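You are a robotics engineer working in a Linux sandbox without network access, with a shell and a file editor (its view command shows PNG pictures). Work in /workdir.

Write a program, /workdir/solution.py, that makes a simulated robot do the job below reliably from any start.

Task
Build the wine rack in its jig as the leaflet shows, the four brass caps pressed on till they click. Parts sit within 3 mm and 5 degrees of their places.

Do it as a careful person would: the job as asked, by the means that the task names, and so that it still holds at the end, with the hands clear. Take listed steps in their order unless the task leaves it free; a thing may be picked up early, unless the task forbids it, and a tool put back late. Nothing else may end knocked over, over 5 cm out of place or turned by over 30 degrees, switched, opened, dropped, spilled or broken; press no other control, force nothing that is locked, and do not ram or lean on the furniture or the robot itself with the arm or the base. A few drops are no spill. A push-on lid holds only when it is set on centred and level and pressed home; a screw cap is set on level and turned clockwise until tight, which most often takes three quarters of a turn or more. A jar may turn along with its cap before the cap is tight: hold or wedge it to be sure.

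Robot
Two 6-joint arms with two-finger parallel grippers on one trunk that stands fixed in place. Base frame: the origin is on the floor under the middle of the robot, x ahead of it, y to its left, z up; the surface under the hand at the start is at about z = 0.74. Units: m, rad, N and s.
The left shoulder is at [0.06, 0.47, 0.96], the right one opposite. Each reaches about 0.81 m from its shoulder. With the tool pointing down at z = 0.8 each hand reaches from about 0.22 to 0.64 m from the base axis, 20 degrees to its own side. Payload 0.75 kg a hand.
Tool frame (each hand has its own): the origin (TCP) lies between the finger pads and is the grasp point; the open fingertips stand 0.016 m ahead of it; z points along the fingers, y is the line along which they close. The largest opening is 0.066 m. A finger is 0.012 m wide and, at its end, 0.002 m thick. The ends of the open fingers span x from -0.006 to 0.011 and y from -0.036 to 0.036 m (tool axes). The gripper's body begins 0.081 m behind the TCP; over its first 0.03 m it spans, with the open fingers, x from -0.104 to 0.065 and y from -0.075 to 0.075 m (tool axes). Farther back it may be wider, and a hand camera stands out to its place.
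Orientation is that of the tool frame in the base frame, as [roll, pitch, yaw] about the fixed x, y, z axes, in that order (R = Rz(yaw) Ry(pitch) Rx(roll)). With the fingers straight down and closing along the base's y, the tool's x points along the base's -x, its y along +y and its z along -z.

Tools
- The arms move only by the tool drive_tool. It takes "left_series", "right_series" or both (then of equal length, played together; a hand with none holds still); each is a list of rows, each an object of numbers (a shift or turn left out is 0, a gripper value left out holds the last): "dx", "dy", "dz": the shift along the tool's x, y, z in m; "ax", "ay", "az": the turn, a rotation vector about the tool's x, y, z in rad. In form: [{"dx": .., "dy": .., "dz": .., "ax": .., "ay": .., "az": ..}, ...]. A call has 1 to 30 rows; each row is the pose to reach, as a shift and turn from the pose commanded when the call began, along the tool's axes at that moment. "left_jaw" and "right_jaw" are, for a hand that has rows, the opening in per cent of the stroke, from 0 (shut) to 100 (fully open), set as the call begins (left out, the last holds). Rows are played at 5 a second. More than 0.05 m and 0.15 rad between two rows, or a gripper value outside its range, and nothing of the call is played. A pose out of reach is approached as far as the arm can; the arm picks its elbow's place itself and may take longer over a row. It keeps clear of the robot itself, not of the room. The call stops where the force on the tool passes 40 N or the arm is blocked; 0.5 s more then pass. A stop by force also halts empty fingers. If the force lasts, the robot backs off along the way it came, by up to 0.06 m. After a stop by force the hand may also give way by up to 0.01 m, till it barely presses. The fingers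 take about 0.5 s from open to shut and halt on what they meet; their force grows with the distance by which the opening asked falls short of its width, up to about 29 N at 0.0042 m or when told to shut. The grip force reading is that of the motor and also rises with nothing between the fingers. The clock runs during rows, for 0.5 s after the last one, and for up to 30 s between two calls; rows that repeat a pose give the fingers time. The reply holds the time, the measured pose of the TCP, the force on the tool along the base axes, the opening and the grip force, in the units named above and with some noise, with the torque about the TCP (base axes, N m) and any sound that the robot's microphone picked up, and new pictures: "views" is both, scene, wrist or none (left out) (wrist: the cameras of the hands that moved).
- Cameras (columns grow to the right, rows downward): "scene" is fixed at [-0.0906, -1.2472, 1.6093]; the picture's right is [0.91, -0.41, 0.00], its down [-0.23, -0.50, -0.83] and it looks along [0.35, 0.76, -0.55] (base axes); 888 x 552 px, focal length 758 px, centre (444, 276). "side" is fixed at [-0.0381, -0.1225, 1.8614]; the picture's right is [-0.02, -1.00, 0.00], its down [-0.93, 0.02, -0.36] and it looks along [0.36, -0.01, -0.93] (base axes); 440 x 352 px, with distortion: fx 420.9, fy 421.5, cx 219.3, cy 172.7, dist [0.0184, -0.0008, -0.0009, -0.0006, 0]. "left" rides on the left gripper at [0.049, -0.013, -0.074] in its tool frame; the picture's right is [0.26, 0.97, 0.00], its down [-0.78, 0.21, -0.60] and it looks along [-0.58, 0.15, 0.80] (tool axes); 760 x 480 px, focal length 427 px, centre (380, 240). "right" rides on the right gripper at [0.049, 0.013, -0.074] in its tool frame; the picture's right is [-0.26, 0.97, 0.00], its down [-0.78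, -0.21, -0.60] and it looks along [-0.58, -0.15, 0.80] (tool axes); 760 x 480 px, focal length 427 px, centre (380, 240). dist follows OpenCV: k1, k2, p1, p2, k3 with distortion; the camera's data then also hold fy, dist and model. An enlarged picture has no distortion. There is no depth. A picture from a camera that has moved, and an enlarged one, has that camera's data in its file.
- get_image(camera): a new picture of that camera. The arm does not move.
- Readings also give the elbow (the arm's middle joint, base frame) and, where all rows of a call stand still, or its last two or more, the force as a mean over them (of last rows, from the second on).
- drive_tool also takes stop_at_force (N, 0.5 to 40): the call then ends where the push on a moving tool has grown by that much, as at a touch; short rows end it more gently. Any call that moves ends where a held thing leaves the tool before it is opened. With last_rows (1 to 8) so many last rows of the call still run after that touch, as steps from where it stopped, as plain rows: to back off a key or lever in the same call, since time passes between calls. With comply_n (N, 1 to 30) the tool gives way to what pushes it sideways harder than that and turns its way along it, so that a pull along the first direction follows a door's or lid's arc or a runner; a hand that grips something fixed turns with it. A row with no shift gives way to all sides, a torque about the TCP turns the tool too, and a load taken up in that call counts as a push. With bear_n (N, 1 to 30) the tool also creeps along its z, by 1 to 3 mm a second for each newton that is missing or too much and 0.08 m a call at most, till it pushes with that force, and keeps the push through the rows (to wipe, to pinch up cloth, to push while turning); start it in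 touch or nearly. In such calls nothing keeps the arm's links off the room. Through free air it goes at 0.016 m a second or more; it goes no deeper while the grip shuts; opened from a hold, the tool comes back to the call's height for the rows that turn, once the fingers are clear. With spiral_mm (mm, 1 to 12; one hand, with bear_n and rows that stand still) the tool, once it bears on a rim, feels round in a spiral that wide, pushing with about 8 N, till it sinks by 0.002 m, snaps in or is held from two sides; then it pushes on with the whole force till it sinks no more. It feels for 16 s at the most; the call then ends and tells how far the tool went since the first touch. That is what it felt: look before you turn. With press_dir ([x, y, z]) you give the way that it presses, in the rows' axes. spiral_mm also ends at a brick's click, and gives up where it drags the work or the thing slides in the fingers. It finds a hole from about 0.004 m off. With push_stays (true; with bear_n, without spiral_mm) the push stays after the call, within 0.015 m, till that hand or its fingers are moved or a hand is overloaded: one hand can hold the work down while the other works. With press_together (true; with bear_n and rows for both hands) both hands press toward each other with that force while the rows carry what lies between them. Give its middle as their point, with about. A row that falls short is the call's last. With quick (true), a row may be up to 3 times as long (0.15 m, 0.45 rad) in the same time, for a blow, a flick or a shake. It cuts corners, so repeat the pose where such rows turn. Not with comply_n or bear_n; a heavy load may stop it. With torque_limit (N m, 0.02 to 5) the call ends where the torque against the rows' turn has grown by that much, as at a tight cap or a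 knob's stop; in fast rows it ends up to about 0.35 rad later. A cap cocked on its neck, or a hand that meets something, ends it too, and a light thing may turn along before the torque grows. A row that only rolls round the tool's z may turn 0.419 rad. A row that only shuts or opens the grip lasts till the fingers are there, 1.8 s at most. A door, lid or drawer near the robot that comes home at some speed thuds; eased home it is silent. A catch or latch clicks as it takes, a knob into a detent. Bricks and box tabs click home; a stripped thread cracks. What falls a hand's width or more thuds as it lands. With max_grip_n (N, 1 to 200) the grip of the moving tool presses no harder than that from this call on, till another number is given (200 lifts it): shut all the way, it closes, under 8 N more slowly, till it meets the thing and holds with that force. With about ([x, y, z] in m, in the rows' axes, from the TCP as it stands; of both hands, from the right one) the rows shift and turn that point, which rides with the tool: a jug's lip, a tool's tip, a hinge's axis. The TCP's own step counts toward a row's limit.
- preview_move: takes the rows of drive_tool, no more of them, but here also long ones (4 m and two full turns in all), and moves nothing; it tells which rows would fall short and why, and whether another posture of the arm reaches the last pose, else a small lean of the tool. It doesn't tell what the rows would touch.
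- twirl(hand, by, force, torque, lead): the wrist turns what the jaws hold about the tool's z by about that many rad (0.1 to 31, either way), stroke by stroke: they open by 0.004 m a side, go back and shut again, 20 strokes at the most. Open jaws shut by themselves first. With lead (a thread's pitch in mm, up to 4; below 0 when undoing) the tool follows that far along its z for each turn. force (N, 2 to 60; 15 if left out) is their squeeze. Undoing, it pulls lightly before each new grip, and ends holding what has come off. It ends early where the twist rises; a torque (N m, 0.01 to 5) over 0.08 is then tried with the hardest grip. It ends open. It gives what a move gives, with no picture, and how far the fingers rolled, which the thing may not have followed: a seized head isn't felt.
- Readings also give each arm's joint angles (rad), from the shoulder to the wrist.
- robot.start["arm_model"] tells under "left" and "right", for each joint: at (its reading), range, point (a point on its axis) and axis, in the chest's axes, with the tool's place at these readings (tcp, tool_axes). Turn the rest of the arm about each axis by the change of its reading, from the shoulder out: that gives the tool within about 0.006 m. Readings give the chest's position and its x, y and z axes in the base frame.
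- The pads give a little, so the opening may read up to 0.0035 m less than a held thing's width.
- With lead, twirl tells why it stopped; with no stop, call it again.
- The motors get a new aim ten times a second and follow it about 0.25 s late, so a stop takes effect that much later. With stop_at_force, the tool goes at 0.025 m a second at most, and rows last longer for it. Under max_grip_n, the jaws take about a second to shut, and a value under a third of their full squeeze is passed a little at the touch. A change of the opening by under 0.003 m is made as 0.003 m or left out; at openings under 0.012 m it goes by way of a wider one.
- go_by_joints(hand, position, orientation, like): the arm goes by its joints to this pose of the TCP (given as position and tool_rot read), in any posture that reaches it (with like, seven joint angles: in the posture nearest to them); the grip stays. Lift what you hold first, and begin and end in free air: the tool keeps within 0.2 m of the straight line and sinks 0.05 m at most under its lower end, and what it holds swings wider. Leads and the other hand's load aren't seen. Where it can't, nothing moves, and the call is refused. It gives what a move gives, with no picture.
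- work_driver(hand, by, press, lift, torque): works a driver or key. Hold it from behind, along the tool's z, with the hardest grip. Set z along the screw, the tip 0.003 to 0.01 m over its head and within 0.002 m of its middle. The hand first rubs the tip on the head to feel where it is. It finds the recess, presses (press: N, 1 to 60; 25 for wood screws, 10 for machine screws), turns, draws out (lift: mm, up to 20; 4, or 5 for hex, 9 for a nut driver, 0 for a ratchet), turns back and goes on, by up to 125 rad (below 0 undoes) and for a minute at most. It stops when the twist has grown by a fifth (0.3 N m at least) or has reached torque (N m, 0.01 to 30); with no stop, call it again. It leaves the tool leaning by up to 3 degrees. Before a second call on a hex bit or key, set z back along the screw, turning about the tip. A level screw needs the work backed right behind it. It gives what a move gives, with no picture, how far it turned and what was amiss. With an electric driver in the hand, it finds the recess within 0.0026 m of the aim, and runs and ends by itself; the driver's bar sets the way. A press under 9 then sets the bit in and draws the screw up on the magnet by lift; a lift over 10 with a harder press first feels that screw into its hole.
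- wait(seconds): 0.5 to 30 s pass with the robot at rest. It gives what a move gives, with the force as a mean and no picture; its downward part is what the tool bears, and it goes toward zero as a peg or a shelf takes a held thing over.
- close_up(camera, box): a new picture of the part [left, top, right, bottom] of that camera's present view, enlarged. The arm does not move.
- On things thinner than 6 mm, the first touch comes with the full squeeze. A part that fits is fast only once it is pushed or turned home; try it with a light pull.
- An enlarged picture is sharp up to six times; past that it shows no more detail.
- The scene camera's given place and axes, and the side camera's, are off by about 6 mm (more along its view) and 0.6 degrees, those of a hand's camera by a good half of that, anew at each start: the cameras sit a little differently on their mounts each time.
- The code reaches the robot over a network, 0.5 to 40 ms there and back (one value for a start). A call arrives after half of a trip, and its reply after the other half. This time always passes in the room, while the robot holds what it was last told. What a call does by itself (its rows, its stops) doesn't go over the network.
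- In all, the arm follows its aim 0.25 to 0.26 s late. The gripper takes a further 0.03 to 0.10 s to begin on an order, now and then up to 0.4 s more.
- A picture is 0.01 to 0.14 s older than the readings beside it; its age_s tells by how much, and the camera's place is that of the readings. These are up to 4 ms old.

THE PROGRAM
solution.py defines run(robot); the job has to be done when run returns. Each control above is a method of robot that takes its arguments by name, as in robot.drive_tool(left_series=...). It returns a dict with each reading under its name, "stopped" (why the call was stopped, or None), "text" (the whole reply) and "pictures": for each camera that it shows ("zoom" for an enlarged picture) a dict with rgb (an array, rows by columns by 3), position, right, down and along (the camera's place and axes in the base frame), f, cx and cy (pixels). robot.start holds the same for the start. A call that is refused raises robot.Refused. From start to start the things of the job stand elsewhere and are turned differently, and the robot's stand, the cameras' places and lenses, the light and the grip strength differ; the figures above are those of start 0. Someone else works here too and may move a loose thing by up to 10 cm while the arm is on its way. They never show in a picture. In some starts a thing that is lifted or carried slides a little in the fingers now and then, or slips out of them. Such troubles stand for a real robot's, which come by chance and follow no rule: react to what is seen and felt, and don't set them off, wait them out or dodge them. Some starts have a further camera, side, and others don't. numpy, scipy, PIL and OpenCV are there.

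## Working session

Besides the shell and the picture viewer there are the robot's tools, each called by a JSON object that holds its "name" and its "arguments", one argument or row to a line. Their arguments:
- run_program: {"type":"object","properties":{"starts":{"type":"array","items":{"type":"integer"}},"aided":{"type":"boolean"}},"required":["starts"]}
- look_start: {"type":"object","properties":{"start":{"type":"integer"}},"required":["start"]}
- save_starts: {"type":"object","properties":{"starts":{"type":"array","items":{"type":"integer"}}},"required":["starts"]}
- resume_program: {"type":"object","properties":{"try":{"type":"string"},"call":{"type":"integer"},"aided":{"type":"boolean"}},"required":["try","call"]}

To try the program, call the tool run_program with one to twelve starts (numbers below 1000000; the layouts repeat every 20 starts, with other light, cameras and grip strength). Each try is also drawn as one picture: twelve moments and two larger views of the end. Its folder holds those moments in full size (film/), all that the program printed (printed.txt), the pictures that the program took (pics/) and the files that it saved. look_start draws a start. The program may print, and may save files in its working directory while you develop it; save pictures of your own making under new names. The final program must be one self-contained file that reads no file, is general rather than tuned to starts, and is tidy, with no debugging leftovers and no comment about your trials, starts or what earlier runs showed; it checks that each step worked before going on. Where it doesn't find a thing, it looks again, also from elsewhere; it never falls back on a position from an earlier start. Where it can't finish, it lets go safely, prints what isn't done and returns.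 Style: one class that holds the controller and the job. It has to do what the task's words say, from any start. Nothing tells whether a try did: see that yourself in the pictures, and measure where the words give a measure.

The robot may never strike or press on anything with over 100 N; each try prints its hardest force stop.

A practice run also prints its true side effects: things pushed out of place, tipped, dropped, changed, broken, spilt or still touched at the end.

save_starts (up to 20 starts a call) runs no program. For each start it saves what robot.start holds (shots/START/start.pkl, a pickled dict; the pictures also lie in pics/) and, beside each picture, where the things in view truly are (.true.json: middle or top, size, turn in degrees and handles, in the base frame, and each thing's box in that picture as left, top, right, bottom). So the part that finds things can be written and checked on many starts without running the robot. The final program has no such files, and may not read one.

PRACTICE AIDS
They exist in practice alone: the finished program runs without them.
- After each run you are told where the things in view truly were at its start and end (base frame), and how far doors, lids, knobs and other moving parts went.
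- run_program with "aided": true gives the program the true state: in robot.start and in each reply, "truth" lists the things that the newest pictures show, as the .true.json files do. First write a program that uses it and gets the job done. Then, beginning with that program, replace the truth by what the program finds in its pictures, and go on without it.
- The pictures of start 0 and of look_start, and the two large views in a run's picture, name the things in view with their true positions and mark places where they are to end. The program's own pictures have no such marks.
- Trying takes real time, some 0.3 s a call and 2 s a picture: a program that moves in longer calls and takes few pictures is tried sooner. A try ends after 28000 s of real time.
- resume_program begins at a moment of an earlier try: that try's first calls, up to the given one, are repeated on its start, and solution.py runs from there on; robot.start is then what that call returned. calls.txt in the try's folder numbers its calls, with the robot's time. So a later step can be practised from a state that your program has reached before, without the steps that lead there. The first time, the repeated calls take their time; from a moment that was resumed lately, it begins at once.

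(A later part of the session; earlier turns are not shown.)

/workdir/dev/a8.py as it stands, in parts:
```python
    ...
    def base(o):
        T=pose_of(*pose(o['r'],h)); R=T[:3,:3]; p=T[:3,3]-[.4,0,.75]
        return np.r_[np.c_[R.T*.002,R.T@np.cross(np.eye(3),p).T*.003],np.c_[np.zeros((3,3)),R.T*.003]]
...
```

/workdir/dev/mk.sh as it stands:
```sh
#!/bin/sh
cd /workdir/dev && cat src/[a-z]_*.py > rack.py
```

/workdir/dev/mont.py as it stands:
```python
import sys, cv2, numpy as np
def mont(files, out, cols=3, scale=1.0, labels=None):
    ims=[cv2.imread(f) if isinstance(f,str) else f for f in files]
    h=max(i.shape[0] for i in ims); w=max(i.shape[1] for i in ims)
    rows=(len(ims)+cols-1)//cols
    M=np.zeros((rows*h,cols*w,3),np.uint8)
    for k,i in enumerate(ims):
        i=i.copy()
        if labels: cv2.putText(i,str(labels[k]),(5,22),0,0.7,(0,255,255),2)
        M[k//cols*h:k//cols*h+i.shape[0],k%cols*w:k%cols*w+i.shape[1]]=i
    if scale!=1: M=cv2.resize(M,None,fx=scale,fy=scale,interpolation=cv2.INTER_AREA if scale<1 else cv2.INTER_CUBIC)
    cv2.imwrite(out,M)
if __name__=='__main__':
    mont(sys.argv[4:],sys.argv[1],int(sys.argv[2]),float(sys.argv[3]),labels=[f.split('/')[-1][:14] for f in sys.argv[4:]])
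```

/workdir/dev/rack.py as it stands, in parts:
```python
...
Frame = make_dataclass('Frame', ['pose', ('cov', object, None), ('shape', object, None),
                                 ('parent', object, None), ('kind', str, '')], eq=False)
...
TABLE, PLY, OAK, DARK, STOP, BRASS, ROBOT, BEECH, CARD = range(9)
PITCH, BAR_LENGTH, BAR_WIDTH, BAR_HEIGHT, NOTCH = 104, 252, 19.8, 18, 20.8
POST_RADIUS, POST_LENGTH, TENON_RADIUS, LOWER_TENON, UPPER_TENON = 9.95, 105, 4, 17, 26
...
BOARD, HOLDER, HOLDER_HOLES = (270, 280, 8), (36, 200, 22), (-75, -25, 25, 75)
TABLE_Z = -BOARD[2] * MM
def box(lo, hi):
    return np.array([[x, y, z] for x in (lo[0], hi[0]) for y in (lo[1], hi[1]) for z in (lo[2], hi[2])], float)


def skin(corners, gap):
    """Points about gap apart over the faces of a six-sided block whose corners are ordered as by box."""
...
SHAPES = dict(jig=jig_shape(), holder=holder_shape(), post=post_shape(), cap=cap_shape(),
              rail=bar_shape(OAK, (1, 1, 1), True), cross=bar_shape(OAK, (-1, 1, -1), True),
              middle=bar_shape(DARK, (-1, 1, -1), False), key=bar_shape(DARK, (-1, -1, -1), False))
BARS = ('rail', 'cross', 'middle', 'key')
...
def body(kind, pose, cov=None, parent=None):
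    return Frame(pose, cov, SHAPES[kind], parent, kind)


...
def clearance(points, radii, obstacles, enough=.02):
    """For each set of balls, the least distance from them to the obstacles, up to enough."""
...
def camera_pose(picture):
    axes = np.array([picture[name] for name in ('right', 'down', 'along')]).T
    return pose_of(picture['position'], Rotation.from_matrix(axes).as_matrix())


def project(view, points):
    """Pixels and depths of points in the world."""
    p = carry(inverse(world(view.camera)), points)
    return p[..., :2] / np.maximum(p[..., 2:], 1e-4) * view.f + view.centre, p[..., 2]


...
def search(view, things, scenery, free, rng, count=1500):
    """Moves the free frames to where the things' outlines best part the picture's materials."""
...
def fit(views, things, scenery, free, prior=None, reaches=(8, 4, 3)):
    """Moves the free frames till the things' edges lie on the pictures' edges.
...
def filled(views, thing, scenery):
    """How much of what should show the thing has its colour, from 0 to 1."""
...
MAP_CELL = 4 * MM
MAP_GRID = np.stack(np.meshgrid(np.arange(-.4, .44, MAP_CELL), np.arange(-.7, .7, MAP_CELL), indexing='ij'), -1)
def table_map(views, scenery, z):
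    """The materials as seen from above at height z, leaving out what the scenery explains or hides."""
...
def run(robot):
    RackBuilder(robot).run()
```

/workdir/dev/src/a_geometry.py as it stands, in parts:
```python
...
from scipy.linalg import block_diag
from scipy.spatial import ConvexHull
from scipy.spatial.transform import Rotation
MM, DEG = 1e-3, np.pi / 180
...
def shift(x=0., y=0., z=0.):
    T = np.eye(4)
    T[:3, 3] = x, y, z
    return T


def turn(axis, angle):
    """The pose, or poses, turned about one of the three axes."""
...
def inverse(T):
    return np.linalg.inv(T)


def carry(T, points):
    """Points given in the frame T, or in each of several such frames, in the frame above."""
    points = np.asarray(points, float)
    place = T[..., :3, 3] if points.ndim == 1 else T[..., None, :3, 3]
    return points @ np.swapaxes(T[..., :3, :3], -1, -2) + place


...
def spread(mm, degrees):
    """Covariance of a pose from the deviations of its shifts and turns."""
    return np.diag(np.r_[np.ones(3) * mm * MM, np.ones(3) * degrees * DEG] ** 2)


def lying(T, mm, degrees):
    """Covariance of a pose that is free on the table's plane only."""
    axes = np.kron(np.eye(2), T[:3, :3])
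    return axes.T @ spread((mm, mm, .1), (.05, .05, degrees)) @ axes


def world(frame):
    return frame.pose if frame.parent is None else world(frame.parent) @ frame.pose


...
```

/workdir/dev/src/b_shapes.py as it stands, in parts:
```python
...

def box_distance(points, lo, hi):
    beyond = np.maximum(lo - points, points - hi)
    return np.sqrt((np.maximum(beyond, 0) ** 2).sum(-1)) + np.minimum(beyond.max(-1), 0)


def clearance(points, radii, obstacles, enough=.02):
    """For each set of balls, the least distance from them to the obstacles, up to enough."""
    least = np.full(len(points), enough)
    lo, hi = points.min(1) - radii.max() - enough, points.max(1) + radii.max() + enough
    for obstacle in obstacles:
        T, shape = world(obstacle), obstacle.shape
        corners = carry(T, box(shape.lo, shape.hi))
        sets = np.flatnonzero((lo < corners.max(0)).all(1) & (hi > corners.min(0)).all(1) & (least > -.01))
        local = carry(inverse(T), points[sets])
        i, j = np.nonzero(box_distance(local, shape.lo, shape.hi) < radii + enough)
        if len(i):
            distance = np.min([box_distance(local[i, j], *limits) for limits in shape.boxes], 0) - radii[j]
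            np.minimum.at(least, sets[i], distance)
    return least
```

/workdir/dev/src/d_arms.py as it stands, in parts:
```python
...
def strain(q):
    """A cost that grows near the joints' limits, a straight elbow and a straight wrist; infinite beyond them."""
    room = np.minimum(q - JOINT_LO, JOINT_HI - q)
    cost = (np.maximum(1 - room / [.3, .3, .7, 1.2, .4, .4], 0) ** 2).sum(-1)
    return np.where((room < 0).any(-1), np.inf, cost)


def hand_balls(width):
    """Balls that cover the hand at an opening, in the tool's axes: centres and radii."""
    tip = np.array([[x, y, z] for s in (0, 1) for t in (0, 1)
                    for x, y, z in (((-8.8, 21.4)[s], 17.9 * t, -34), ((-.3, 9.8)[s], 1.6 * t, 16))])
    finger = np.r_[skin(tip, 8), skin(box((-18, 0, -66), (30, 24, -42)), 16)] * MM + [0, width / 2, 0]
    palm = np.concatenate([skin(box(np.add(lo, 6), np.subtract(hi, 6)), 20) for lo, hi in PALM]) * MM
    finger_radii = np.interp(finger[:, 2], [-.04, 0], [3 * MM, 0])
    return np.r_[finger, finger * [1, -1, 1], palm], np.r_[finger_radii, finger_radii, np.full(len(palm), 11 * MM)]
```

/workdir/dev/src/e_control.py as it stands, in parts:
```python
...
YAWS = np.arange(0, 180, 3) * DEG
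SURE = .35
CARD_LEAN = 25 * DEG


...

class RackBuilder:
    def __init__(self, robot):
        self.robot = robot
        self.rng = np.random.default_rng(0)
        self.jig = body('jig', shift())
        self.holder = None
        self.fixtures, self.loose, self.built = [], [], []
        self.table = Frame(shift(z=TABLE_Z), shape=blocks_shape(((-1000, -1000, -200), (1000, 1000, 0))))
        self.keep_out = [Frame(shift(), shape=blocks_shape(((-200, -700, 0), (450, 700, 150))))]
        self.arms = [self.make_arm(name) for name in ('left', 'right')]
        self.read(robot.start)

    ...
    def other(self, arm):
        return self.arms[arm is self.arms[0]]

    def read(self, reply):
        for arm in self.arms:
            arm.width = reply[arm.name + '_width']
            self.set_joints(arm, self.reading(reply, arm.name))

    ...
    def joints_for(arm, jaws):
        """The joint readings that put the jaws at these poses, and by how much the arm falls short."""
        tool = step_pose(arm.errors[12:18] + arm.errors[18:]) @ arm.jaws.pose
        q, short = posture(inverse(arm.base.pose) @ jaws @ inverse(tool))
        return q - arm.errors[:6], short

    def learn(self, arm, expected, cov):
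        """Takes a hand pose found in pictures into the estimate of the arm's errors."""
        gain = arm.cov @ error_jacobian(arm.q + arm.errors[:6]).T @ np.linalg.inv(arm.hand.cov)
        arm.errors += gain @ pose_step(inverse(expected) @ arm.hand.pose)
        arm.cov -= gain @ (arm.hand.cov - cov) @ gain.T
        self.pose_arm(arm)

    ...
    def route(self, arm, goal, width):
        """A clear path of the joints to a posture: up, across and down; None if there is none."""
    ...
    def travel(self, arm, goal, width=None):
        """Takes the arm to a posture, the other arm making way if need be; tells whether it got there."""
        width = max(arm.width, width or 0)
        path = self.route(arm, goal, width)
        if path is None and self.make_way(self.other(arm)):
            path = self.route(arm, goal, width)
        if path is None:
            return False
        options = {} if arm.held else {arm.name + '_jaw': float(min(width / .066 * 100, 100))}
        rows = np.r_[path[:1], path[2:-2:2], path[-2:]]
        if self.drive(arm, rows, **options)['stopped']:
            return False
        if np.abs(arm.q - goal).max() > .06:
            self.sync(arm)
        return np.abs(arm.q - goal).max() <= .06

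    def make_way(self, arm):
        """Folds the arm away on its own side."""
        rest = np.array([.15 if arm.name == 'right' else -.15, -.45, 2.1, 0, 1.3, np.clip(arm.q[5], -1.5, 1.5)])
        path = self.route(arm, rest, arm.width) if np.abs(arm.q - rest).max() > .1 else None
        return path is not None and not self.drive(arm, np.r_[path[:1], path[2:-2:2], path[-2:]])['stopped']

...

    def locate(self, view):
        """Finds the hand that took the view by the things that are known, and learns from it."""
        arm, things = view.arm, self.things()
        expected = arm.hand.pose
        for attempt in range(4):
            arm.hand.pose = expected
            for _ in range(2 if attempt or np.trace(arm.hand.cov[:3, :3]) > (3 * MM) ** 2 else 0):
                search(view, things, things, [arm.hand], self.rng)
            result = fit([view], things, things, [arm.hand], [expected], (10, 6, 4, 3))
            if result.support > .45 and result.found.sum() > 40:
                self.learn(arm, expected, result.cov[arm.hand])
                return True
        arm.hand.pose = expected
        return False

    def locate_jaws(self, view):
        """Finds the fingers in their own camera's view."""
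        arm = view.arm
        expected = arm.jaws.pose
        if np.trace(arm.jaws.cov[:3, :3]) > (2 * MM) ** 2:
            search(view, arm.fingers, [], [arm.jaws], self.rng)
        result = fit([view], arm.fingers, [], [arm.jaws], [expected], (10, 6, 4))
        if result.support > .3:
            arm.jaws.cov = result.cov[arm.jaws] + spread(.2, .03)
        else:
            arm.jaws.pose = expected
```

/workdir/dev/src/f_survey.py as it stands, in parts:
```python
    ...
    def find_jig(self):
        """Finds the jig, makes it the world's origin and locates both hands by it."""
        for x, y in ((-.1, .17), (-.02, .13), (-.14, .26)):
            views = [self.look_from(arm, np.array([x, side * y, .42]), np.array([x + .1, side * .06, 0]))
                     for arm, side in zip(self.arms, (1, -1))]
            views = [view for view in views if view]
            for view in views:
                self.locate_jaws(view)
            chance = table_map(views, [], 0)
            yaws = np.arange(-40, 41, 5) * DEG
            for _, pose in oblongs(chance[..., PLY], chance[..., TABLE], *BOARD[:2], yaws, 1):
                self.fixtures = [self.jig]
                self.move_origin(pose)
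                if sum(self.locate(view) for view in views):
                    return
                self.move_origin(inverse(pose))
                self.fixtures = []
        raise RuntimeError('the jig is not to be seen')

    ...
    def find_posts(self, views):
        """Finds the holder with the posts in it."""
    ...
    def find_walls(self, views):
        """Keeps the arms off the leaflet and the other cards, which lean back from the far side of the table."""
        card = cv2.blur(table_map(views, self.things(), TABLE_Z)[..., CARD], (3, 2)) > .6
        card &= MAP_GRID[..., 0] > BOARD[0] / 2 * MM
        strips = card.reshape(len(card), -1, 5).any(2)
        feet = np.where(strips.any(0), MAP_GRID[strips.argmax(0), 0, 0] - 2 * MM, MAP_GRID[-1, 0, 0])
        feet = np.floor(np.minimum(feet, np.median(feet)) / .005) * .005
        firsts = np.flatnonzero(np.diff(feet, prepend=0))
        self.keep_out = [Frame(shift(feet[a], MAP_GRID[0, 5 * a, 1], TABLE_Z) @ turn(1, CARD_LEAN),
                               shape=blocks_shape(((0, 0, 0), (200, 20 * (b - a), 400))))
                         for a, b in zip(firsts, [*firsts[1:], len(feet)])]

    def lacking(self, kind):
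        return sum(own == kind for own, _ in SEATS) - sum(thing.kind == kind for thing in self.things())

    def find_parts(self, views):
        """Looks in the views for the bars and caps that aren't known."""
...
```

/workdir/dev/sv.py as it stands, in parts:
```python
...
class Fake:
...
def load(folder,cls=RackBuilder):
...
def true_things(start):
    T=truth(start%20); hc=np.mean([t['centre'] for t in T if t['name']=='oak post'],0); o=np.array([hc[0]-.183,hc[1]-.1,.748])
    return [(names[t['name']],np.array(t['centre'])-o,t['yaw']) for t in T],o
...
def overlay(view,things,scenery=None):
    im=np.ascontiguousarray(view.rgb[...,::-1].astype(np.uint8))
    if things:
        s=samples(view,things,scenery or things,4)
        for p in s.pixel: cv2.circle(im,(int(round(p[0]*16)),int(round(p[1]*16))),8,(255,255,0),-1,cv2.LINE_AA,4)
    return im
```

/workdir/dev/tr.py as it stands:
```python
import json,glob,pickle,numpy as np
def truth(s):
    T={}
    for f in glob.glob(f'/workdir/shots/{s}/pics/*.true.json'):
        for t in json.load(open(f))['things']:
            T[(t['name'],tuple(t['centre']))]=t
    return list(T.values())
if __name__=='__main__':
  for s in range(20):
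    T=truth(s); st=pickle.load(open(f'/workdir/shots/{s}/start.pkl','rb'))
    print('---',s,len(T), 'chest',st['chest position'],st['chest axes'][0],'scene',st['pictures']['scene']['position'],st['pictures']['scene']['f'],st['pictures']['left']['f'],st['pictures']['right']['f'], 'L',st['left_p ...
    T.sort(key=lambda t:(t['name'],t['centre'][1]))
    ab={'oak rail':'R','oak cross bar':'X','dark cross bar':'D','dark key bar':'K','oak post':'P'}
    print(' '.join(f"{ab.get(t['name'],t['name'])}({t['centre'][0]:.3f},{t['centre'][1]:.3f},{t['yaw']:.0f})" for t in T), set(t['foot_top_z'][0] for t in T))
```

```bash
cd /workdir/dev; python - <<'EOF'
s=open('src/e_control.py').read()
a=s.index('YAWS ='); b=s.index('class RackBuilder:')
s=s[:a]+s[b:]
s=s.replace("self.fixtures, self.loose, self.built = [], [], []","self.fixtures, self.loose, self.built, self.seats = [], [], [], {}\n        self.ground = np.zeros(MAP_GRID.shape[:2], bool)")
# travel: the jaws take the asked opening
s=s.replace('''        width = max(arm.width, width or 0)
        path = self.route(arm, goal, width)
        if path is None and self.make_way(self.other(arm)):
            path = self.route(arm, goal, width)
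        if path is None:
            return False
        options = {} if arm.held else {arm.name + '_jaw': float(min(width / .066 * 100, 100))}
''','''        path = self.route(arm, goal, width or arm.width)
        if path is None and self.make_way(self.other(arm)):
            path = self.route(arm, goal, width or arm.width)
        if path is None:
            return False
        options = {arm.name + '_jaw': float(min(width / .066 * 100, 100))} if width else {}
''')
a=s.index('    def locate(self, view):'); b=s.index('    def locate_jaws')
s=s[:a]+'''    def observe(self, views, part=None):
        """Fits the hands and the known things to the views, and learns from it; tells whether they, and the part, show."""
        things, hands = self.things(), [view.arm.hand for view in views]
        moves = {thing: thing.parent or thing for thing in things if thing not in self.fixtures}
        free = hands + list(moves.values())
        before = [frame.pose for frame in free]
        prior = [self.seats.get(frame, frame).pose for frame in free]
        still = [thing for thing in things if thing is not part and thing.parent is None]
        for attempt in range(4):
            for view, hand in zip(views, hands):
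                for _ in range(2 if attempt > 1 or np.trace(hand.cov[:3, :3]) > (3 * MM) ** 2 else 0):
                    search(view, still, things, [hand], self.rng)
            if part and attempt:
                mover, cov = moves[part], moves[part].cov
                mover.cov = cov + attempt ** 2 * (SLIDE if part.parent else lying(part.pose, 4, 2))
                for view in views:
                    search(view, [part], things, [mover], self.rng, 600)
            result = fit(views, things, things, free, prior, (14, 8, 5, 3))
            if part and attempt:
                mover.cov = cov
            if result.support > .4 and result.found.sum() > 30 and (not part or self.shows(views, part, result)):
                break
            for frame, pose in zip(free, before):
                frame.pose = pose
        else:
            return False
        for view, pose in zip(views, before):
            self.learn(view.arm, pose, result.cov[view.arm.hand])
        for (thing, mover), found in zip(moves.items(), result.found.sum(0)[len(self.fixtures):]):
            if thing not in self.built and found > 10:
                mover.cov = result.cov[mover] + (CREEP if thing.parent else lying(thing.pose, 1, .4))
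        return True

    def shows(self, views, part, result):
        k = self.things().index(part)
        due, found = result.due[:, k].sum(), result.found[:, k].sum()
        return found > 8 and found / due * filled(views, part, self.things()) ** .5 > SURE

'''+s[b:]
open('src/e_control.py','w').write(s)

s=open('src/d_arms.py').read()
s=s.replace("((-.3, 9.8)[s], 1.6 * t, 16))","((-.8, 10.5)[s], 2.6 * t, 13))").replace("np.full(len(palm), 11 * MM)","np.full(len(palm), 12 * MM)")
open('src/d_arms.py','w').write(s)

open('src/d_job.py','w').write('''# ---------------------------------------------------------------- the leaflet's steps and the ways to hold a part

def seat(kind, x, y, z, yaw, depth):
    """A part's place in the rack, and how deep the part goes into what lies below it."""
    return Record(kind=kind, pose=shift(x * MM, y * MM, z * MM) @ turn(2, yaw * DEG), depth=depth * MM)


def layer(bottom, rail_depth, cross_depth):
    z, half = bottom + BAR_HEIGHT / 2, BAR_HEIGHT / 2
    return [seat('rail', PITCH, 0, z, 90, rail_depth), seat('rail', -PITCH, 0, z, 90, rail_depth),
            seat('cross', 0, PITCH, z, 0, cross_depth), seat('cross', 0, -PITCH, z, 0, cross_depth),
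            seat('middle', 0, 0, z, 0, half), seat('key', 0, 0, z, 90, half)]


def corners(kind, z, depth):
    return [seat(kind, x * PITCH, y * PITCH, z, 0, depth) for x in (-1, 1) for y in (-1, 1)]


UPPER_LAYER = BAR_HEIGHT + POST_LENGTH
SEATS = (layer(0, 6, BAR_HEIGHT / 2) + corners('post', BAR_HEIGHT, LOWER_TENON)
         + layer(UPPER_LAYER, UPPER_TENON, UPPER_TENON - BAR_HEIGHT / 2)
         + corners('cap', UPPER_LAYER + BAR_HEIGHT, UPPER_TENON - BAR_HEIGHT))
PAD = shift(4.75 * MM, 0, 11 * MM)


def make_handling(kind):
    """How a kind of part is held: poses of the jaws in its frame with their costs, and its symmetries."""
    shape, grips, costs = SHAPES[kind], [], []
    for tilt in np.arange(-60, 61, 7.5) * DEG:
        low = shape.lo[2] + 5 * MM * (abs(np.sin(tilt)) + np.cos(tilt))
        if kind == 'post':
            places = [(0, z * MM, (z - 50) / 200) for z in (50, 65, 80, 94)]
        elif kind == 'cap':
            places = [(0, low + 2 * MM, 0)]
        else:
            places = [(s * x * MM, low + 3 * MM, (x / 100) ** 2) for x in (20, 36, 52, 68) for s in (-1, 1)]
        for x, z, cost in places:
            grips.append(shift(x, 0, z) @ turn(1, np.pi + tilt) @ inverse(PAD))
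            costs.append(cost + .5 * (tilt - .1) ** 2)
    width = shape.hi[1] - shape.lo[1]
    points, radii = hand_balls(width + 11 * MM)
    fits = clearance(carry(np.array(grips), points), radii, [body(kind, shift())]) > 2 * MM
    return Record(grips=np.array(grips)[fits], costs=np.array(costs)[fits], width=width, opening=width + 11 * MM,
                  turns=turn(2, np.arange(0, 360, 180 if kind in BARS else 15) * DEG),
                  back=(70 if kind == 'post' else 45) * MM)


HANDLING = {each.kind: make_handling(each.kind) for each in SEATS[:7] + SEATS[-1:]}
# How unsure a part's pose in the jaws is: on being taken, from look to look, and once it has slid.
TAKEN, CREEP = spread((2, .4, 2), (.5, 1.5, .5)), spread((.7, .15, .7), (.1, .5, .1))
SLIDE = spread((4, .1, 4), (.1, 4, .1))
SEATED = spread((.8, .8, .3), .3)
YAWS = np.arange(0, 180, 3) * DEG
SURE = .35
CARD_LEAN = 25 * DEG
# Places on the left to survey the table from (eye x, y, z and target x, y); the right arm mirrors them.
STATIONS = ((-.15, .11, .33, -.12, .03), (-.19, .3, .33, -.17, .29), (-.08, .28, .38, -.04, .28),
            (.04, .3, .36, .12, .3), (.1, .14, .34, .17, .1))


''')

s=open('src/f_survey.py').read()
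s=s.replace("sum(self.locate(view) for view in views)","sum(self.observe([view]) for view in views)").replace("self.locate(view)","self.observe([view])")
s=s.replace("sum(own == kind for own, _ in SEATS)","sum(each.kind == kind for each in SEATS)")
s=s.replace('''        card = cv2.blur(table_map(views, self.things(), TABLE_Z)[..., CARD], (3, 2)) > .6
        card &= MAP_GRID[..., 0] > BOARD[0] / 2 * MM
''','''        chance = table_map(views, self.things(), TABLE_Z)
        self.ground = cv2.morphologyEx(np.uint8(chance[..., TABLE] > .5), cv2.MORPH_CLOSE, np.ones((17, 17))) > 0
        card = (cv2.blur(chance[..., CARD], (3, 2)) > .6) & (MAP_GRID[..., 0] > BOARD[0] / 2 * MM)
''')
s=s.replace("MAP_GRID[strips.argmax(0), 0, 0] - 2 * MM","MAP_GRID[strips.argmax(0), 0, 0] - 8 * MM")
open('src/f_survey.py','w').write(s)

open('src/g_plan.py','w').write('''
    # ------------------------------------------------------------ planning

    def site_costs(self, arm, kind, poses, grips, obstacles=None):
        """What it costs to take or leave a part at a pose, or at each of several, by symmetric turn and by grip."""
        handling = HANDLING[kind]
        jaws = (poses[..., None, :, :] @ handling.turns)[..., None, :, :] @ grips
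        stages = np.array([jaws, shift(z=.03) @ jaws, jaws @ shift(z=-handling.back / 2), jaws @ shift(z=-handling.back)])
        q, short = self.joints_for(arm, stages)
        costs = np.where(short.max(0) > 0, np.inf, strain(q).max(0))
        for stage in q if obstacles else ():
            use = np.isfinite(costs)
            if use.any():
                room = self.room(arm, stage[use], handling.opening, obstacles, enough=5 * MM)
                costs[use] += np.where(room < MM, np.inf, (1 - room / (5 * MM)) ** 2)
        return costs

    def best_move(self, part, target, obstacles=None):
        """The cheapest arm and grip that take a part straight to a target."""
        handling, best = HANDLING[part.kind], Record(cost=np.inf)
        obstacles = obstacles and [thing for thing in obstacles if thing is not part]
        for arm in self.arms:
            taking = self.site_costs(arm, part.kind, world(part), handling.grips, obstacles)
            use = np.flatnonzero(np.isfinite(taking).any(0))
            if len(use):
                leaving = self.site_costs(arm, part.kind, target.pose, handling.grips[use], obstacles)
                costs = taking[:, use] + leaving.min(0) + handling.costs[use]
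                i, k = np.unravel_index(costs.argmin(), costs.shape)
                if costs[i, k] < best.cost:
                    best = Record(cost=costs[i, k], arm=arm, part=part, target=target,
                                  grip=handling.turns[i] @ handling.grips[use[k]])
        return best

    def free_spots(self, part, obstacles):
        """Poses on the table at which the part would lie clear of everything."""
        shape = part.shape
        places = MAP_GRID[::6, ::6][self.ground[::6, ::6]]
        poses = np.array([shift(x, y, TABLE_Z - shape.lo[2]) @ turn(2, 90 * DEG) for x, y in places])
        points = carry(poses, skin(box(shape.lo - [.01, .01, 0], shape.hi + [.01, .01, 0]), .02))
        cells = np.clip((points[..., :2] - MAP_GRID[0, 0]) // MAP_CELL, 0, np.array(self.ground.shape) - 1).astype(int)
        others = [thing for thing in obstacles if thing not in (part, self.table)]
        clear = clearance(points, np.zeros(points.shape[1]), others) > 8 * MM
        return poses[clear & self.ground[cells[..., 0], cells[..., 1]].all(1)]

    def detour(self, part, target, later):
        """The move to a spot on the table from which the part can go to the target amid the later obstacles."""
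        handling, best, least = HANDLING[part.kind], Record(cost=np.inf), np.inf
        spots = self.free_spots(part, self.obstacles() + later)
        if part.kind == 'post' or not len(spots):
            return best
        estimate = np.zeros(len(spots))
        for pose in (world(part), target.pose):
            estimate += np.min([(self.site_costs(arm, part.kind, spots, handling.grips).min(1) + handling.costs
                                 + self.site_costs(arm, part.kind, pose, handling.grips).min(0)).min(1)
                                for arm in self.arms], 0)
        for k in np.argsort(estimate)[:40]:
            if estimate[k] + .3 < least:
                there = self.best_move(part, Record(kind=part.kind, pose=spots[k], depth=0), self.obstacles())
                onward = self.best_move(body(part.kind, spots[k]), target, [t for t in later if t is not part])
                if there.cost + onward.cost < least:
                    best, least = there, there.cost + onward.cost
        best.cost = least + DETOUR
        return best

    def plan(self, target):
        """The next move toward filling a seat, with the part that leaves the later seats best served."""
        parts = [part for part in self.loose if part.kind == target.kind]
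        if not parts:
            return None
        seats = [each for each in SEATS[len(self.built):] if each.kind == target.kind][:len(parts)]
        costs = np.array([[min(self.best_move(part, each).cost, 2 * DETOUR) for part in parts] for each in seats])
        rest = []
        for k in range(len(parts)):
            others = np.delete(costs[1:], k, 1)
            rest.append(others[linear_sum_assignment(others)].sum())
        best, least = None, np.inf
        for k in np.argsort(costs[0] + rest):
            if costs[0, k] + rest[k] + .1 < least:
                move = self.best_move(parts[k], target, self.obstacles())
                if move.cost > 2 * DETOUR:
                    move = min(move, self.detour(parts[k], target, self.obstacles()), key=lambda each: each.cost)
                if move.cost + rest[k] < least:
                    best, least = move, move.cost + rest[k]
        return best

    def clearing_move(self):
        """A move that brings out a cap which the finished rack would shut in; None if none is needed or possible."""
        ahead = [body(each.kind, each.pose) for each in SEATS[len(self.built):] if each.kind != 'cap']
        later = [thing for thing in self.obstacles() if thing not in self.loose or thing.kind == 'cap'] + ahead
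        for cap in [part for part in self.loose if part.kind == 'cap' and part not in self.handy]:
            for target in SEATS[-4:]:
                if self.best_move(cap, target, later).cost < 2 * DETOUR:
                    self.handy.append(cap)
                    break
            else:
                move = self.detour(cap, SEATS[-4], later)
                if move.cost < np.inf:
                    return move
        return None
''')
s=open('src/a_geometry.py').read().replace("from scipy.spatial import ConvexHull","from scipy.optimize import linear_sum_assignment\nfrom scipy.spatial import ConvexHull"); open('src/a_geometry.py','w').write(s)
s=open('src/d_job.py').read().replace("SURE = .35\n","SURE = .35\nDETOUR = 2\n"); open('src/d_job.py','w').write(s)
s=open('src/e_control.py').read().replace("self.fixtures, self.loose, self.built, self.seats = [], [], [], {}","self.fixtures, self.loose, self.handy, self.built, self.seats = [], [], [], [], {}"); open('src/e_control.py','w').write(s)
EOF
./mk.sh; cat > t7.py <<'EOF'
from sv import *
import os
def prepared(s):
    f=glob.glob(f'../runs/0[01]*_start{s}/survey.pkl')[-1][:-11]
    b,views,_=load(f)
    if os.path.exists(f'prep{s}.pkl'):
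        hp,L,W,g=pickle.load(open(f'prep{s}.pkl','rb'))
    else:
        b.find_posts(views); b.find_walls(views); b.find_parts(views)
        T,o=true_things(s)
        L=[(p.kind,p.pose) for p in b.loose if p.kind not in BARS]+[(k,shift(*c)@turn(2,y*DEG)) for k,c,y in T if k!='post']
        hp,W,g=b.holder.pose,b.keep_out,b.ground; pickle.dump((hp,L,W,g),open(f'prep{s}.pkl','wb'))
    b.holder=body('holder',hp); b.fixtures=[b.jig,b.holder]; b.keep_out=W; b.ground=g; b.loose=[body(k,p) for k,p in L]
    return b
def show(m):
    g=m.grip@PAD; tilt=np.degrees(np.arctan2(g[2,0],-g[2,2]))
    return '%s%s:%.1f(t%.0f,%.0f)'%(m.part.kind[:3],m.arm.name[0].upper(),m.cost,tilt,(g[0,3] if m.part.kind in BARS else g[2,3])*1e3)
if __name__=='__main__':
  for s in map(int,sys.argv[1:]):
    b=prepared(s); out=[]; t=time.time()
    for target in SEATS:
        for k in range(8):
            m=(target.kind!='cap' and b.clearing_move()) or b.plan(target)
            if m is None: out.append('FAIL '+target.kind); b.built.append(body(target.kind,target.pose)); break
            out.append(show(m)+('' if m.target is target else '->(%.2f,%.2f)'%tuple(m.target.pose[:2,3])))
            m.part.pose=m.target.pose
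            if m.target is target: b.loose.remove(m.part); b.built.append(m.part); break
    print(s,'%.0fs'%(time.time()-t),*out,flush=True)
EOF
export OMP_NUM_THREADS=1 OPENBLAS_NUM_THREADS=1; (timeout 500 python t7.py 0 1 > o1 2>&1 &  timeout 500 python t7.py 2 5 > o2 2>&1; wait); cat o1 o2
```

```text
2 51s capR:2.9(t-38,9)->(-0.06,-0.17) raiR:0.5(t30,-36) raiR:0.1(t15,-20) croL:0.0(t7,-20) croR:0.0(t7,-20) midL:0.1(t15,20) keyR:0.1(t15,20) posL:0.3(t45,50) posL:0.1(t15,65) posL:0.7(t52,94) posL:0.1(t22,65) raiL:0.7(t30,-20) FAIL rail croL:0.0(t7,-20) croR:0.0(t7,20) midR:0.1(t22,20) keyL:0.1(t15,-20) capR:0.0(t15,8) capR:0.2(t30,9) capR:0.0(t15,8) capL:0.0(t15,8)
```

```bash
cd /workdir/dev; export OMP_NUM_THREADS=1 OPENBLAS_NUM_THREADS=1; ls prep*; timeout 300 python -c "
import cProfile,pstats
from t7 import *
print(len(hand_balls(.03)[0]),{k:len(h.grips) for k,h in HANDLING.items()})
b=prepared(0)
print([(p.pose[:2,3].round(3)) for p in b.loose if p.kind=='cap'])
cProfile.run('m=b.clearing_move()','p.out'); pstats.Stats('p.out').sort_stats('cumtime').print_stats(14)
print(m and show(m),len(b.handy))
" | cut -c1-150 | grep -v '^$'
```

```text
prep0.pkl
prep2.pkl
prep5.pkl
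572 {'rail': 100, 'cross': 100, 'middle': 100, 'key': 100, 'post': 60, 'cap': 17}
[array([ 0.168, -0.034]), array([0.198, 0.233]), array([0.221, 0.056]), array([ 0.131, -0.396])]
Thu Dec 24 12:47:33 2026    p.out
         107287 function calls in 3.424 seconds
   Ordered by: cumulative time
   List reduced from 143 to 14 due to restriction <14>
   ncalls  tottime  percall  cumtime  percall filename:lineno(function)
        1    0.000    0.000    3.424    3.424 {built-in method builtins.exec}
        1    0.000    0.000    3.424    3.424 <string>:1(<module>)
        1    0.000    0.000    3.424    3.424 /workdir/dev/rack.py:1233(clearing_move)
       22    0.049    0.002    3.367    0.153 /workdir/dev/rack.py:1151(site_costs)
        1    0.004    0.004    2.789    2.789 /workdir/dev/rack.py:1192(detour)
        6    0.000    0.000    2.479    0.413 /workdir/dev/rack.py:1165(best_move)
       20    0.010    0.000    2.450    0.122 /workdir/dev/rack.py:882(room)
       21    0.111    0.005    2.353    0.112 /workdir/dev/rack.py:270(clearance)
     1275    0.525    0.000    1.656    0.001 /workdir/dev/rack.py:265(box_distance)
     6386    1.322    0.000    1.322    0.000 {method 'reduce' of 'numpy.ufunc' objects}
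     2425    0.004    0.000    0.882    0.000 {method 'max' of 'numpy.ndarray' objects}
       22    0.097    0.004    0.765    0.035 /workdir/dev/rack.py:788(joints_for)
       22    0.393    0.018    0.664    0.030 /workdir/dev/rack.py:611(posture)
capR:2.1(t22,9) 0
```

```bash
cd /workdir/dev; python - <<'EOF'
s=open('src/b_shapes.py').read()
a=s.index('def box_distance')
s=s[:a]+'''def box_distance(points, lo, hi):
    x, y, z = [np.abs(points[..., k] - (lo[k] + hi[k]) / 2) - (hi[k] - lo[k]) / 2 for k in range(3)]
    outside = np.sqrt(np.maximum(x, 0) ** 2 + np.maximum(y, 0) ** 2 + np.maximum(z, 0) ** 2)
    return outside + np.minimum(np.maximum(np.maximum(x, y), z), 0)


def clearance(points, radii, obstacles, enough=.02):
    """For each set of balls, the least distance from them to the obstacles, up to enough."""
    least = np.full(len(points), enough)
    for first in range(0, len(radii), 64):
        group, reach = points[:, first:first + 64], radii[first:first + 64]
        middle = group.mean(1)
        size = (np.linalg.norm(group - middle[:, None], axis=2) + reach).max(1)
        for obstacle in obstacles:
            back, shape = inverse(world(obstacle)), obstacle.shape
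            near = np.flatnonzero((box_distance(carry(back, middle), shape.lo, shape.hi) < size + least) & (least > -.01))
            if len(near):
                local = carry(back, group[near])
                i, j = np.nonzero(box_distance(local, shape.lo, shape.hi) < reach + least[near, None])
                distance = np.min([box_distance(local[i, j], *limits) for limits in shape.boxes], 0) - reach[j]
                np.minimum.at(least, near[i], distance)
    return least


'''
open('src/b_shapes.py','w').write(s)
s=open('src/a_geometry.py').read()
open('src/a_geometry.py','w').write(s)
s=open('t7.py').read().replace("m.part.pose=m.target.pose","m.part.pose=m.target.pose\n            if os.environ.get('V'): print(out[-1],round(time.time()-t),flush=True)")
open('t7.py','w').write(s)
EOF
./mk.sh;  export OMP_NUM_THREADS=1 OPENBLAS_NUM_THREADS=1; V=1 timeout 100 python t7.py 0 | tr '\n' ';'
```

```text
capR:2.1(t22,9)->(0.08,-0.51) 2;raiR:0.2(t22,-20) 24;raiL:0.2(t30,20) 46;croL:0.2(t-23,-20) 69;croR:0.0(t7,-20) 96;
```

```bash
cd /workdir/dev; python - <<'EOF'
open('src/g_plan.py','w').write('''
    # ------------------------------------------------------------ planning

    def site_costs(self, arm, kind, poses, grips, obstacles=(), costs=0):
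        """Adds what it costs to take or leave a part at a pose, or at several, by symmetric turn and by grip."""
        handling = HANDLING[kind]
        jaws = (poses[..., None, :, :] @ handling.turns)[..., None, :, :] @ grips
        stages = [shift(z=.03) @ jaws]
        if obstacles:
            stages += [jaws @ shift(z=-share * handling.back) for share in (0, .5, 1)]
        q, short = self.joints_for(arm, np.array(stages))
        costs = costs + np.where(short.max(0) > 0, np.inf, strain(q).max(0))
        for stage in q[::-1] if obstacles else ():
            use = np.isfinite(costs)
            room = self.room(arm, stage[use], handling.opening, obstacles, enough=5 * MM)
            costs[use] += np.where(room < MM, np.inf, (1 - room / (5 * MM)) ** 2)
        return costs

    def grip_costs(self, part, poses, obstacles=(), earlier=None):
        """The costs at a site for both arms and all grips, on top of those at the other end of the move."""
        handling, others = HANDLING[part.kind], [thing for thing in obstacles if thing is not part]
        costs = [handling.costs] * 2 if earlier is None else earlier.min(1)
        return np.array([self.site_costs(arm, part.kind, poses, handling.grips, others, own)
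                         for arm, own in zip(self.arms, costs)])

    def best_move(self, part, target, taking, obstacles=()):
        """The cheapest arm and grip that take a part straight to a target."""
        costs = self.grip_costs(part, target.pose, obstacles, taking)
        a, _, k = np.unravel_index(costs.argmin(), costs.shape)
        grip = HANDLING[part.kind].turns[taking[a, :, k].argmin()] @ HANDLING[part.kind].grips[k]
        return Record(cost=costs.min(), arm=self.arms[a], part=part, grip=grip, target=target)

    def free_spots(self, part, obstacles):
        """Poses on the table at which the part would lie clear of everything."""
        shape = part.shape
        places = MAP_GRID[::6, ::6][self.ground[::6, ::6]]
        poses = np.array([shift(x, y, TABLE_Z - shape.lo[2]) @ turn(2, 90 * DEG) for x, y in places])
        points = carry(poses, skin(box(shape.lo - [.015, .015, 0], shape.hi + [.015, .015, 0]), .02))
        cells = np.clip((points[..., :2] - MAP_GRID[0, 0]) // MAP_CELL, 0, np.array(self.ground.shape) - 1).astype(int)
        others = [thing for thing in obstacles if thing not in (part, self.table)]
        clear = clearance(points, np.zeros(points.shape[1]), others) > 5 * MM
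        return poses[clear & self.ground[cells[..., 0], cells[..., 1]].all(1)]

    def detour(self, part, target, taking, later):
        """The move to a spot on the table from which the part can go on to the target amid the later obstacles."""
        best = Record(cost=np.inf)
        if part.kind == 'post' or np.isinf(taking).all():
            return best
        spots, leaving = self.free_spots(part, self.obstacles() + later), self.grip_costs(part, target.pose, later)
        estimate = sum(self.grip_costs(part, spots, (), end).min((0, 2, 3)) for end in (taking, leaving))
        estimate += DETOUR + np.linalg.norm(spots[:, :2, 3] - world(part)[:2, 3], axis=1) / 2
        for k in np.argsort(estimate)[:20]:
            if estimate[k] + .2 < best.cost:
                move = self.best_move(part, Record(kind=part.kind, pose=spots[k], depth=0), taking, self.obstacles())
                move.cost += DETOUR + self.grip_costs(part, spots[k], later, leaving).min()
                best = move if move.cost < best.cost else best
        return best

    def plan(self, target):
        """The next move toward filling a seat, with the part that leaves the later seats best served."""
        parts, obstacles = [part for part in self.loose if part.kind == target.kind], self.obstacles()
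        seats = [each for each in SEATS[len(self.built):] if each.kind == target.kind][:len(parts)]
        costs = np.array([[min(self.best_move(part, each, self.grip_costs(part, world(part))).cost, 2 * DETOUR)
                           for part in parts] for each in seats])
        rest = np.zeros(len(parts))
        for k in range(len(parts)):
            others = np.delete(costs[1:], k, 1)
            rest[k] = others[linear_sum_assignment(others)].sum() - .3 * costs[:, k].min()
        best, least = None, np.inf
        for k in np.argsort(costs[0] + rest) if parts else ():
            if costs[0, k] + rest[k] + .1 < least:
                taking = self.grip_costs(parts[k], world(parts[k]), obstacles)
                move = self.best_move(parts[k], target, taking, obstacles)
                if move.cost > 2 * DETOUR:
                    move = min(move, self.detour(parts[k], target, taking, obstacles), key=lambda each: each.cost)
                if move.cost + rest[k] < least:
                    best, least = move, move.cost + rest[k]
        return best

    def clearing_move(self):
        """A move that brings out a cap which the finished rack would shut in; None if none is needed or possible."""
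        ahead = [body(each.kind, each.pose) for each in SEATS[len(self.built):] if each.kind != 'cap']
        later = [thing for thing in self.obstacles() if thing not in self.loose or thing.kind == 'cap'] + ahead
        for cap in [part for part in self.loose if part.kind == 'cap' and part not in self.handy]:
            taking = self.grip_costs(cap, world(cap), later)
            if taking.min() < DETOUR:
                self.handy.append(cap)
            else:
                move = self.detour(cap, SEATS[-4], self.grip_costs(cap, world(cap), self.obstacles()), later)
                if move.cost < taking.min() + DETOUR:
                    return move
        return None
''')
EOF
./mk.sh;  export OMP_NUM_THREADS=1 OPENBLAS_NUM_THREADS=1; (timeout 280 python t7.py 0 1 3 > o1 2>&1 &  timeout 280 python t7.py 2 5 4 > o2 2>&1; wait); cat o1 o2
```

```text
0 30s capR:2.1(t22,9)->(0.18,-0.12) raiR:0.3(t30,-20) raiL:0.2(t30,20) croL:0.2(t-23,-20) croR:0.1(t7,-20) midR:0.0(t7,-20) keyR:0.1(t-7,20) posR:0.2(t38,50) posL:0.2(t38,50) posR:0.2(t38,50) posR:0.4(t45,50) raiR:0.2(t22,-20) raiL:1.7(t-30,-52) croL:0.2(t30,20) croR:0.0(t7,-20) midL:2.6(t7,20)->(-0.11,0.31) midR:0.6(t-30,-52) keyL:0.3(t38,-36) capR:0.1(t22,9) capL:0.4(t30,9) capR:0.0(t7,8) FAIL cap
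1 16s capR:2.5(t30,9)->(0.06,-0.17) capR:2.6(t30,9)->(-0.09,-0.17) raiR:0.4(t30,-36) raiL:0.1(t22,20) croL:0.2(t30,-20) croR:0.0(t7,-20) midR:0.0(t7,20) keyR:0.4(t-7,-20) posR:1.2(t60,94) posL:1.3(t60,94) posR:0.6(t45,65) posL:0.6(t52,80) raiR:0.2(t30,-20) raiL:0.1(t22,-20) croL:0.1(t30,-20) croR:0.0(t7,20) midL:1.9(t-53,-52) keyL:0.9(t38,-36) capR:0.0(t15,8) capR:0.0(t15,8) capR:0.1(t22,9) capR:1.1(t-53,9)
3 15s capR:3.1(t-38,9)->(0.18,-0.27) raiR:0.4(t30,-36) raiL:0.1(t22,20) croL:0.1(t22,20) croR:0.0(t7,-20) midR:0.0(t7,20) keyR:0.1(t15,20) posR:0.6(t45,65) posL:0.9(t52,94) posR:1.1(t52,94) posL:0.4(t45,65) raiR:0.2(t30,-20) raiL:0.2(t30,-20) croL:0.1(t22,-20) croR:0.0(t7,20) midL:1.7(t-53,-52) FAIL key capR:0.0(t15,8) capR:0.1(t22,9) capR:0.0(t15,8) capR:0.6(t-45,9)
2 16s capR:2.9(t-38,9)->(0.18,-0.24) raiR:0.5(t30,-36) raiR:0.1(t15,-20) croL:0.0(t7,-20) croR:0.0(t7,-20) midR:0.1(t22,20) keyR:0.1(t15,20) posL:0.3(t45,50) posL:0.2(t38,50) posL:0.7(t52,94) posL:0.1(t15,65) raiL:0.7(t30,-20) FAIL rail croL:0.0(t7,-20) croR:0.0(t7,20) midL:0.1(t15,-20) keyL:0.1(t15,-20) capR:0.0(t7,8) capR:0.2(t30,9) capR:0.0(t15,8) capL:0.0(t15,8)
5 27s capR:2.2(t22,9)->(0.18,-0.12) raiR:0.2(t30,20) raiL:0.2(t30,20) croL:0.3(t-23,-20) croR:0.0(t7,-20) midL:2.5(t7,20)->(-0.11,0.31) midR:0.0(t7,-20) keyR:0.1(t15,20) posR:0.2(t38,50) posL:0.3(t45,50) posR:0.2(t38,50) posR:0.5(t45,65) raiR:0.1(t22,20) FAIL rail croL:0.2(t30,-20) croR:0.0(t7,-20) midR:0.6(t-30,-52) keyL:0.4(t38,-36) capR:0.0(t15,8) capR:0.0(t7,8) capR:0.1(t22,9) FAIL cap
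4 15s capR:2.4(t-30,9)->(-0.02,-0.17) raiR:0.6(t30,36) raiL:0.1(t22,20) croL:0.1(t22,20) croR:0.0(t7,-20) midR:0.0(t7,20) keyR:0.1(t15,20) posR:0.7(t52,80) posL:0.8(t52,94) posR:1.3(t60,94) posL:0.4(t45,65) raiR:0.4(t38,20) raiL:0.1(t22,20) croL:0.1(t22,-20) croR:0.0(t7,-20) midL:1.8(t-53,-52) keyL:0.5(t38,-36) capR:0.1(t22,9) capR:0.2(t30,9) capR:0.2(t30,9) capL:0.9(t38,9)
```

```bash
cd /workdir/dev; python - <<'EOF'
from sv import *
# the platform's front edge, seen from cameras at different places
for s in (2,5,7,1):
    b,views,_=load(f'../runs/011_start{s}')
    out=[]
    for v in views:
        C=world(v.camera)[:3,3]; base=v.arm.base.pose[:3,3]
        for y in (C[1],):
            x=np.arange(-.5,-.2,.001); P=np.c_[x,np.full_like(x,y),np.full_like(x,TABLE_Z)]
            px,d=project(v,P); ok=(px>0).all(1)&(px<v.size-1).all(1)&(d>0)
            if ok.sum()>60:
                ch=v.chance[(px[ok,1]/2).astype(int),(px[ok,0]/2).astype(int),ROBOT]>.4
                out.append((round(C[0]-base[0],3),round(C[2]-base[2],3),''.join('#' if c else '.' for c in ch[::4])))
    for o in out: print(s,*o)
b,views,_=load('../runs/011_start7')
ims=[]
for v in (views[0],views[4],views[1],views[5]):
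    im=overlay(v,[])
    for a in b.arms[v.arm.name=='right':][:1]:
        for (x,z),c in (((.12,-.12),(0,0,255)),((.11,-.14),(0,255,0))):
            P=carry(a.base.pose,[[x,y,z] for y in np.arange(-.55,.55,.01)]); px,d=project(v,P)
            for p in px[d>0]: cv2.circle(im,tuple(np.clip(p,-1e4,1e4).astype(int).tolist()),2,c,-1)
    ims.append(cv2.convertScaleAbs(im,alpha=1.6))
mont(ims,'m1.png',2,.8)
EOF
```

```text
2 0.206 0.116 ###################
5 0.211 0.107 ########..#.#######
5 0.208 0.121 ######.####################............
5 0.237 0.151 ################################............
7 0.206 0.119 #######################################
7 0.234 0.152 ################################............
1 0.279 0.108 ......#############
1 0.249 0.121 ################..####################.#
1 0.279 0.154 ################...###.....................
```

View /workdir/dev/m1.png

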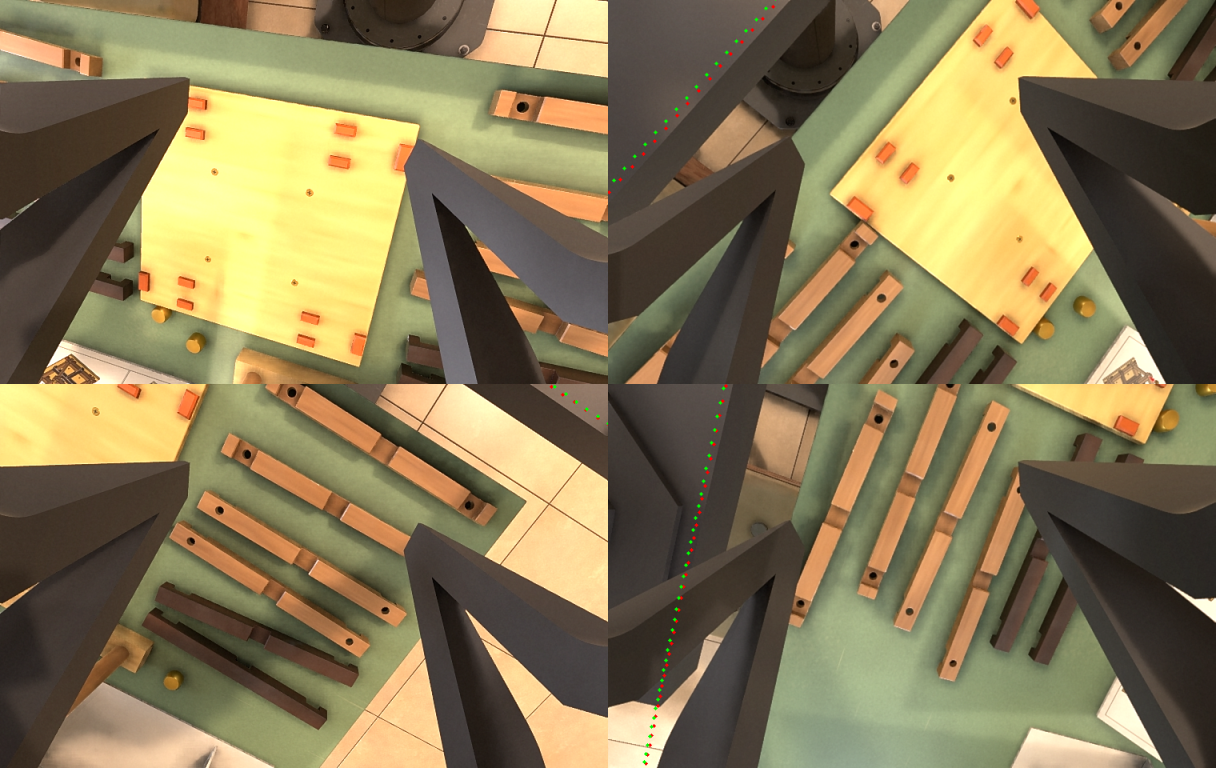

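```bash
cd /workdir/dev; python - <<'EOF'
from sv import *
import json
ims=[]
for s in (0,7):
    st=Fake(s).start; c=st['pictures']['scene']; v=Record(camera=Frame(camera_pose(c)),f=c['f'],centre=np.array([c['cx'],c['cy']]))
    im=cv2.resize(cv2.convertScaleAbs(c['rgb'][...,::-1],alpha=1.8),None,fx=2,fy=2,interpolation=cv2.INTER_CUBIC)
    for (x,z),col in (((.18,.84),(0,0,255)),((.17,.82),(0,255,0)),((.16,.80),(255,255,0))):
        for p in project(v,np.array([[x,y,z] for y in np.arange(-.7,.7,.02)]))[0]: cv2.circle(im,tuple((2*p).astype(int).tolist()),2,col,-1)
    p=project(v,np.array([.17,-.35,.82]))[0]*2; x0,y0=int(max(p[0]-330,0)),int(min(max(p[1]-330,0),im.shape[0]-600))
    ims.append(im[y0:y0+600,x0:x0+600])
mont(ims,'m1.png',2,1)
EOF
```

```text
(no output)
```

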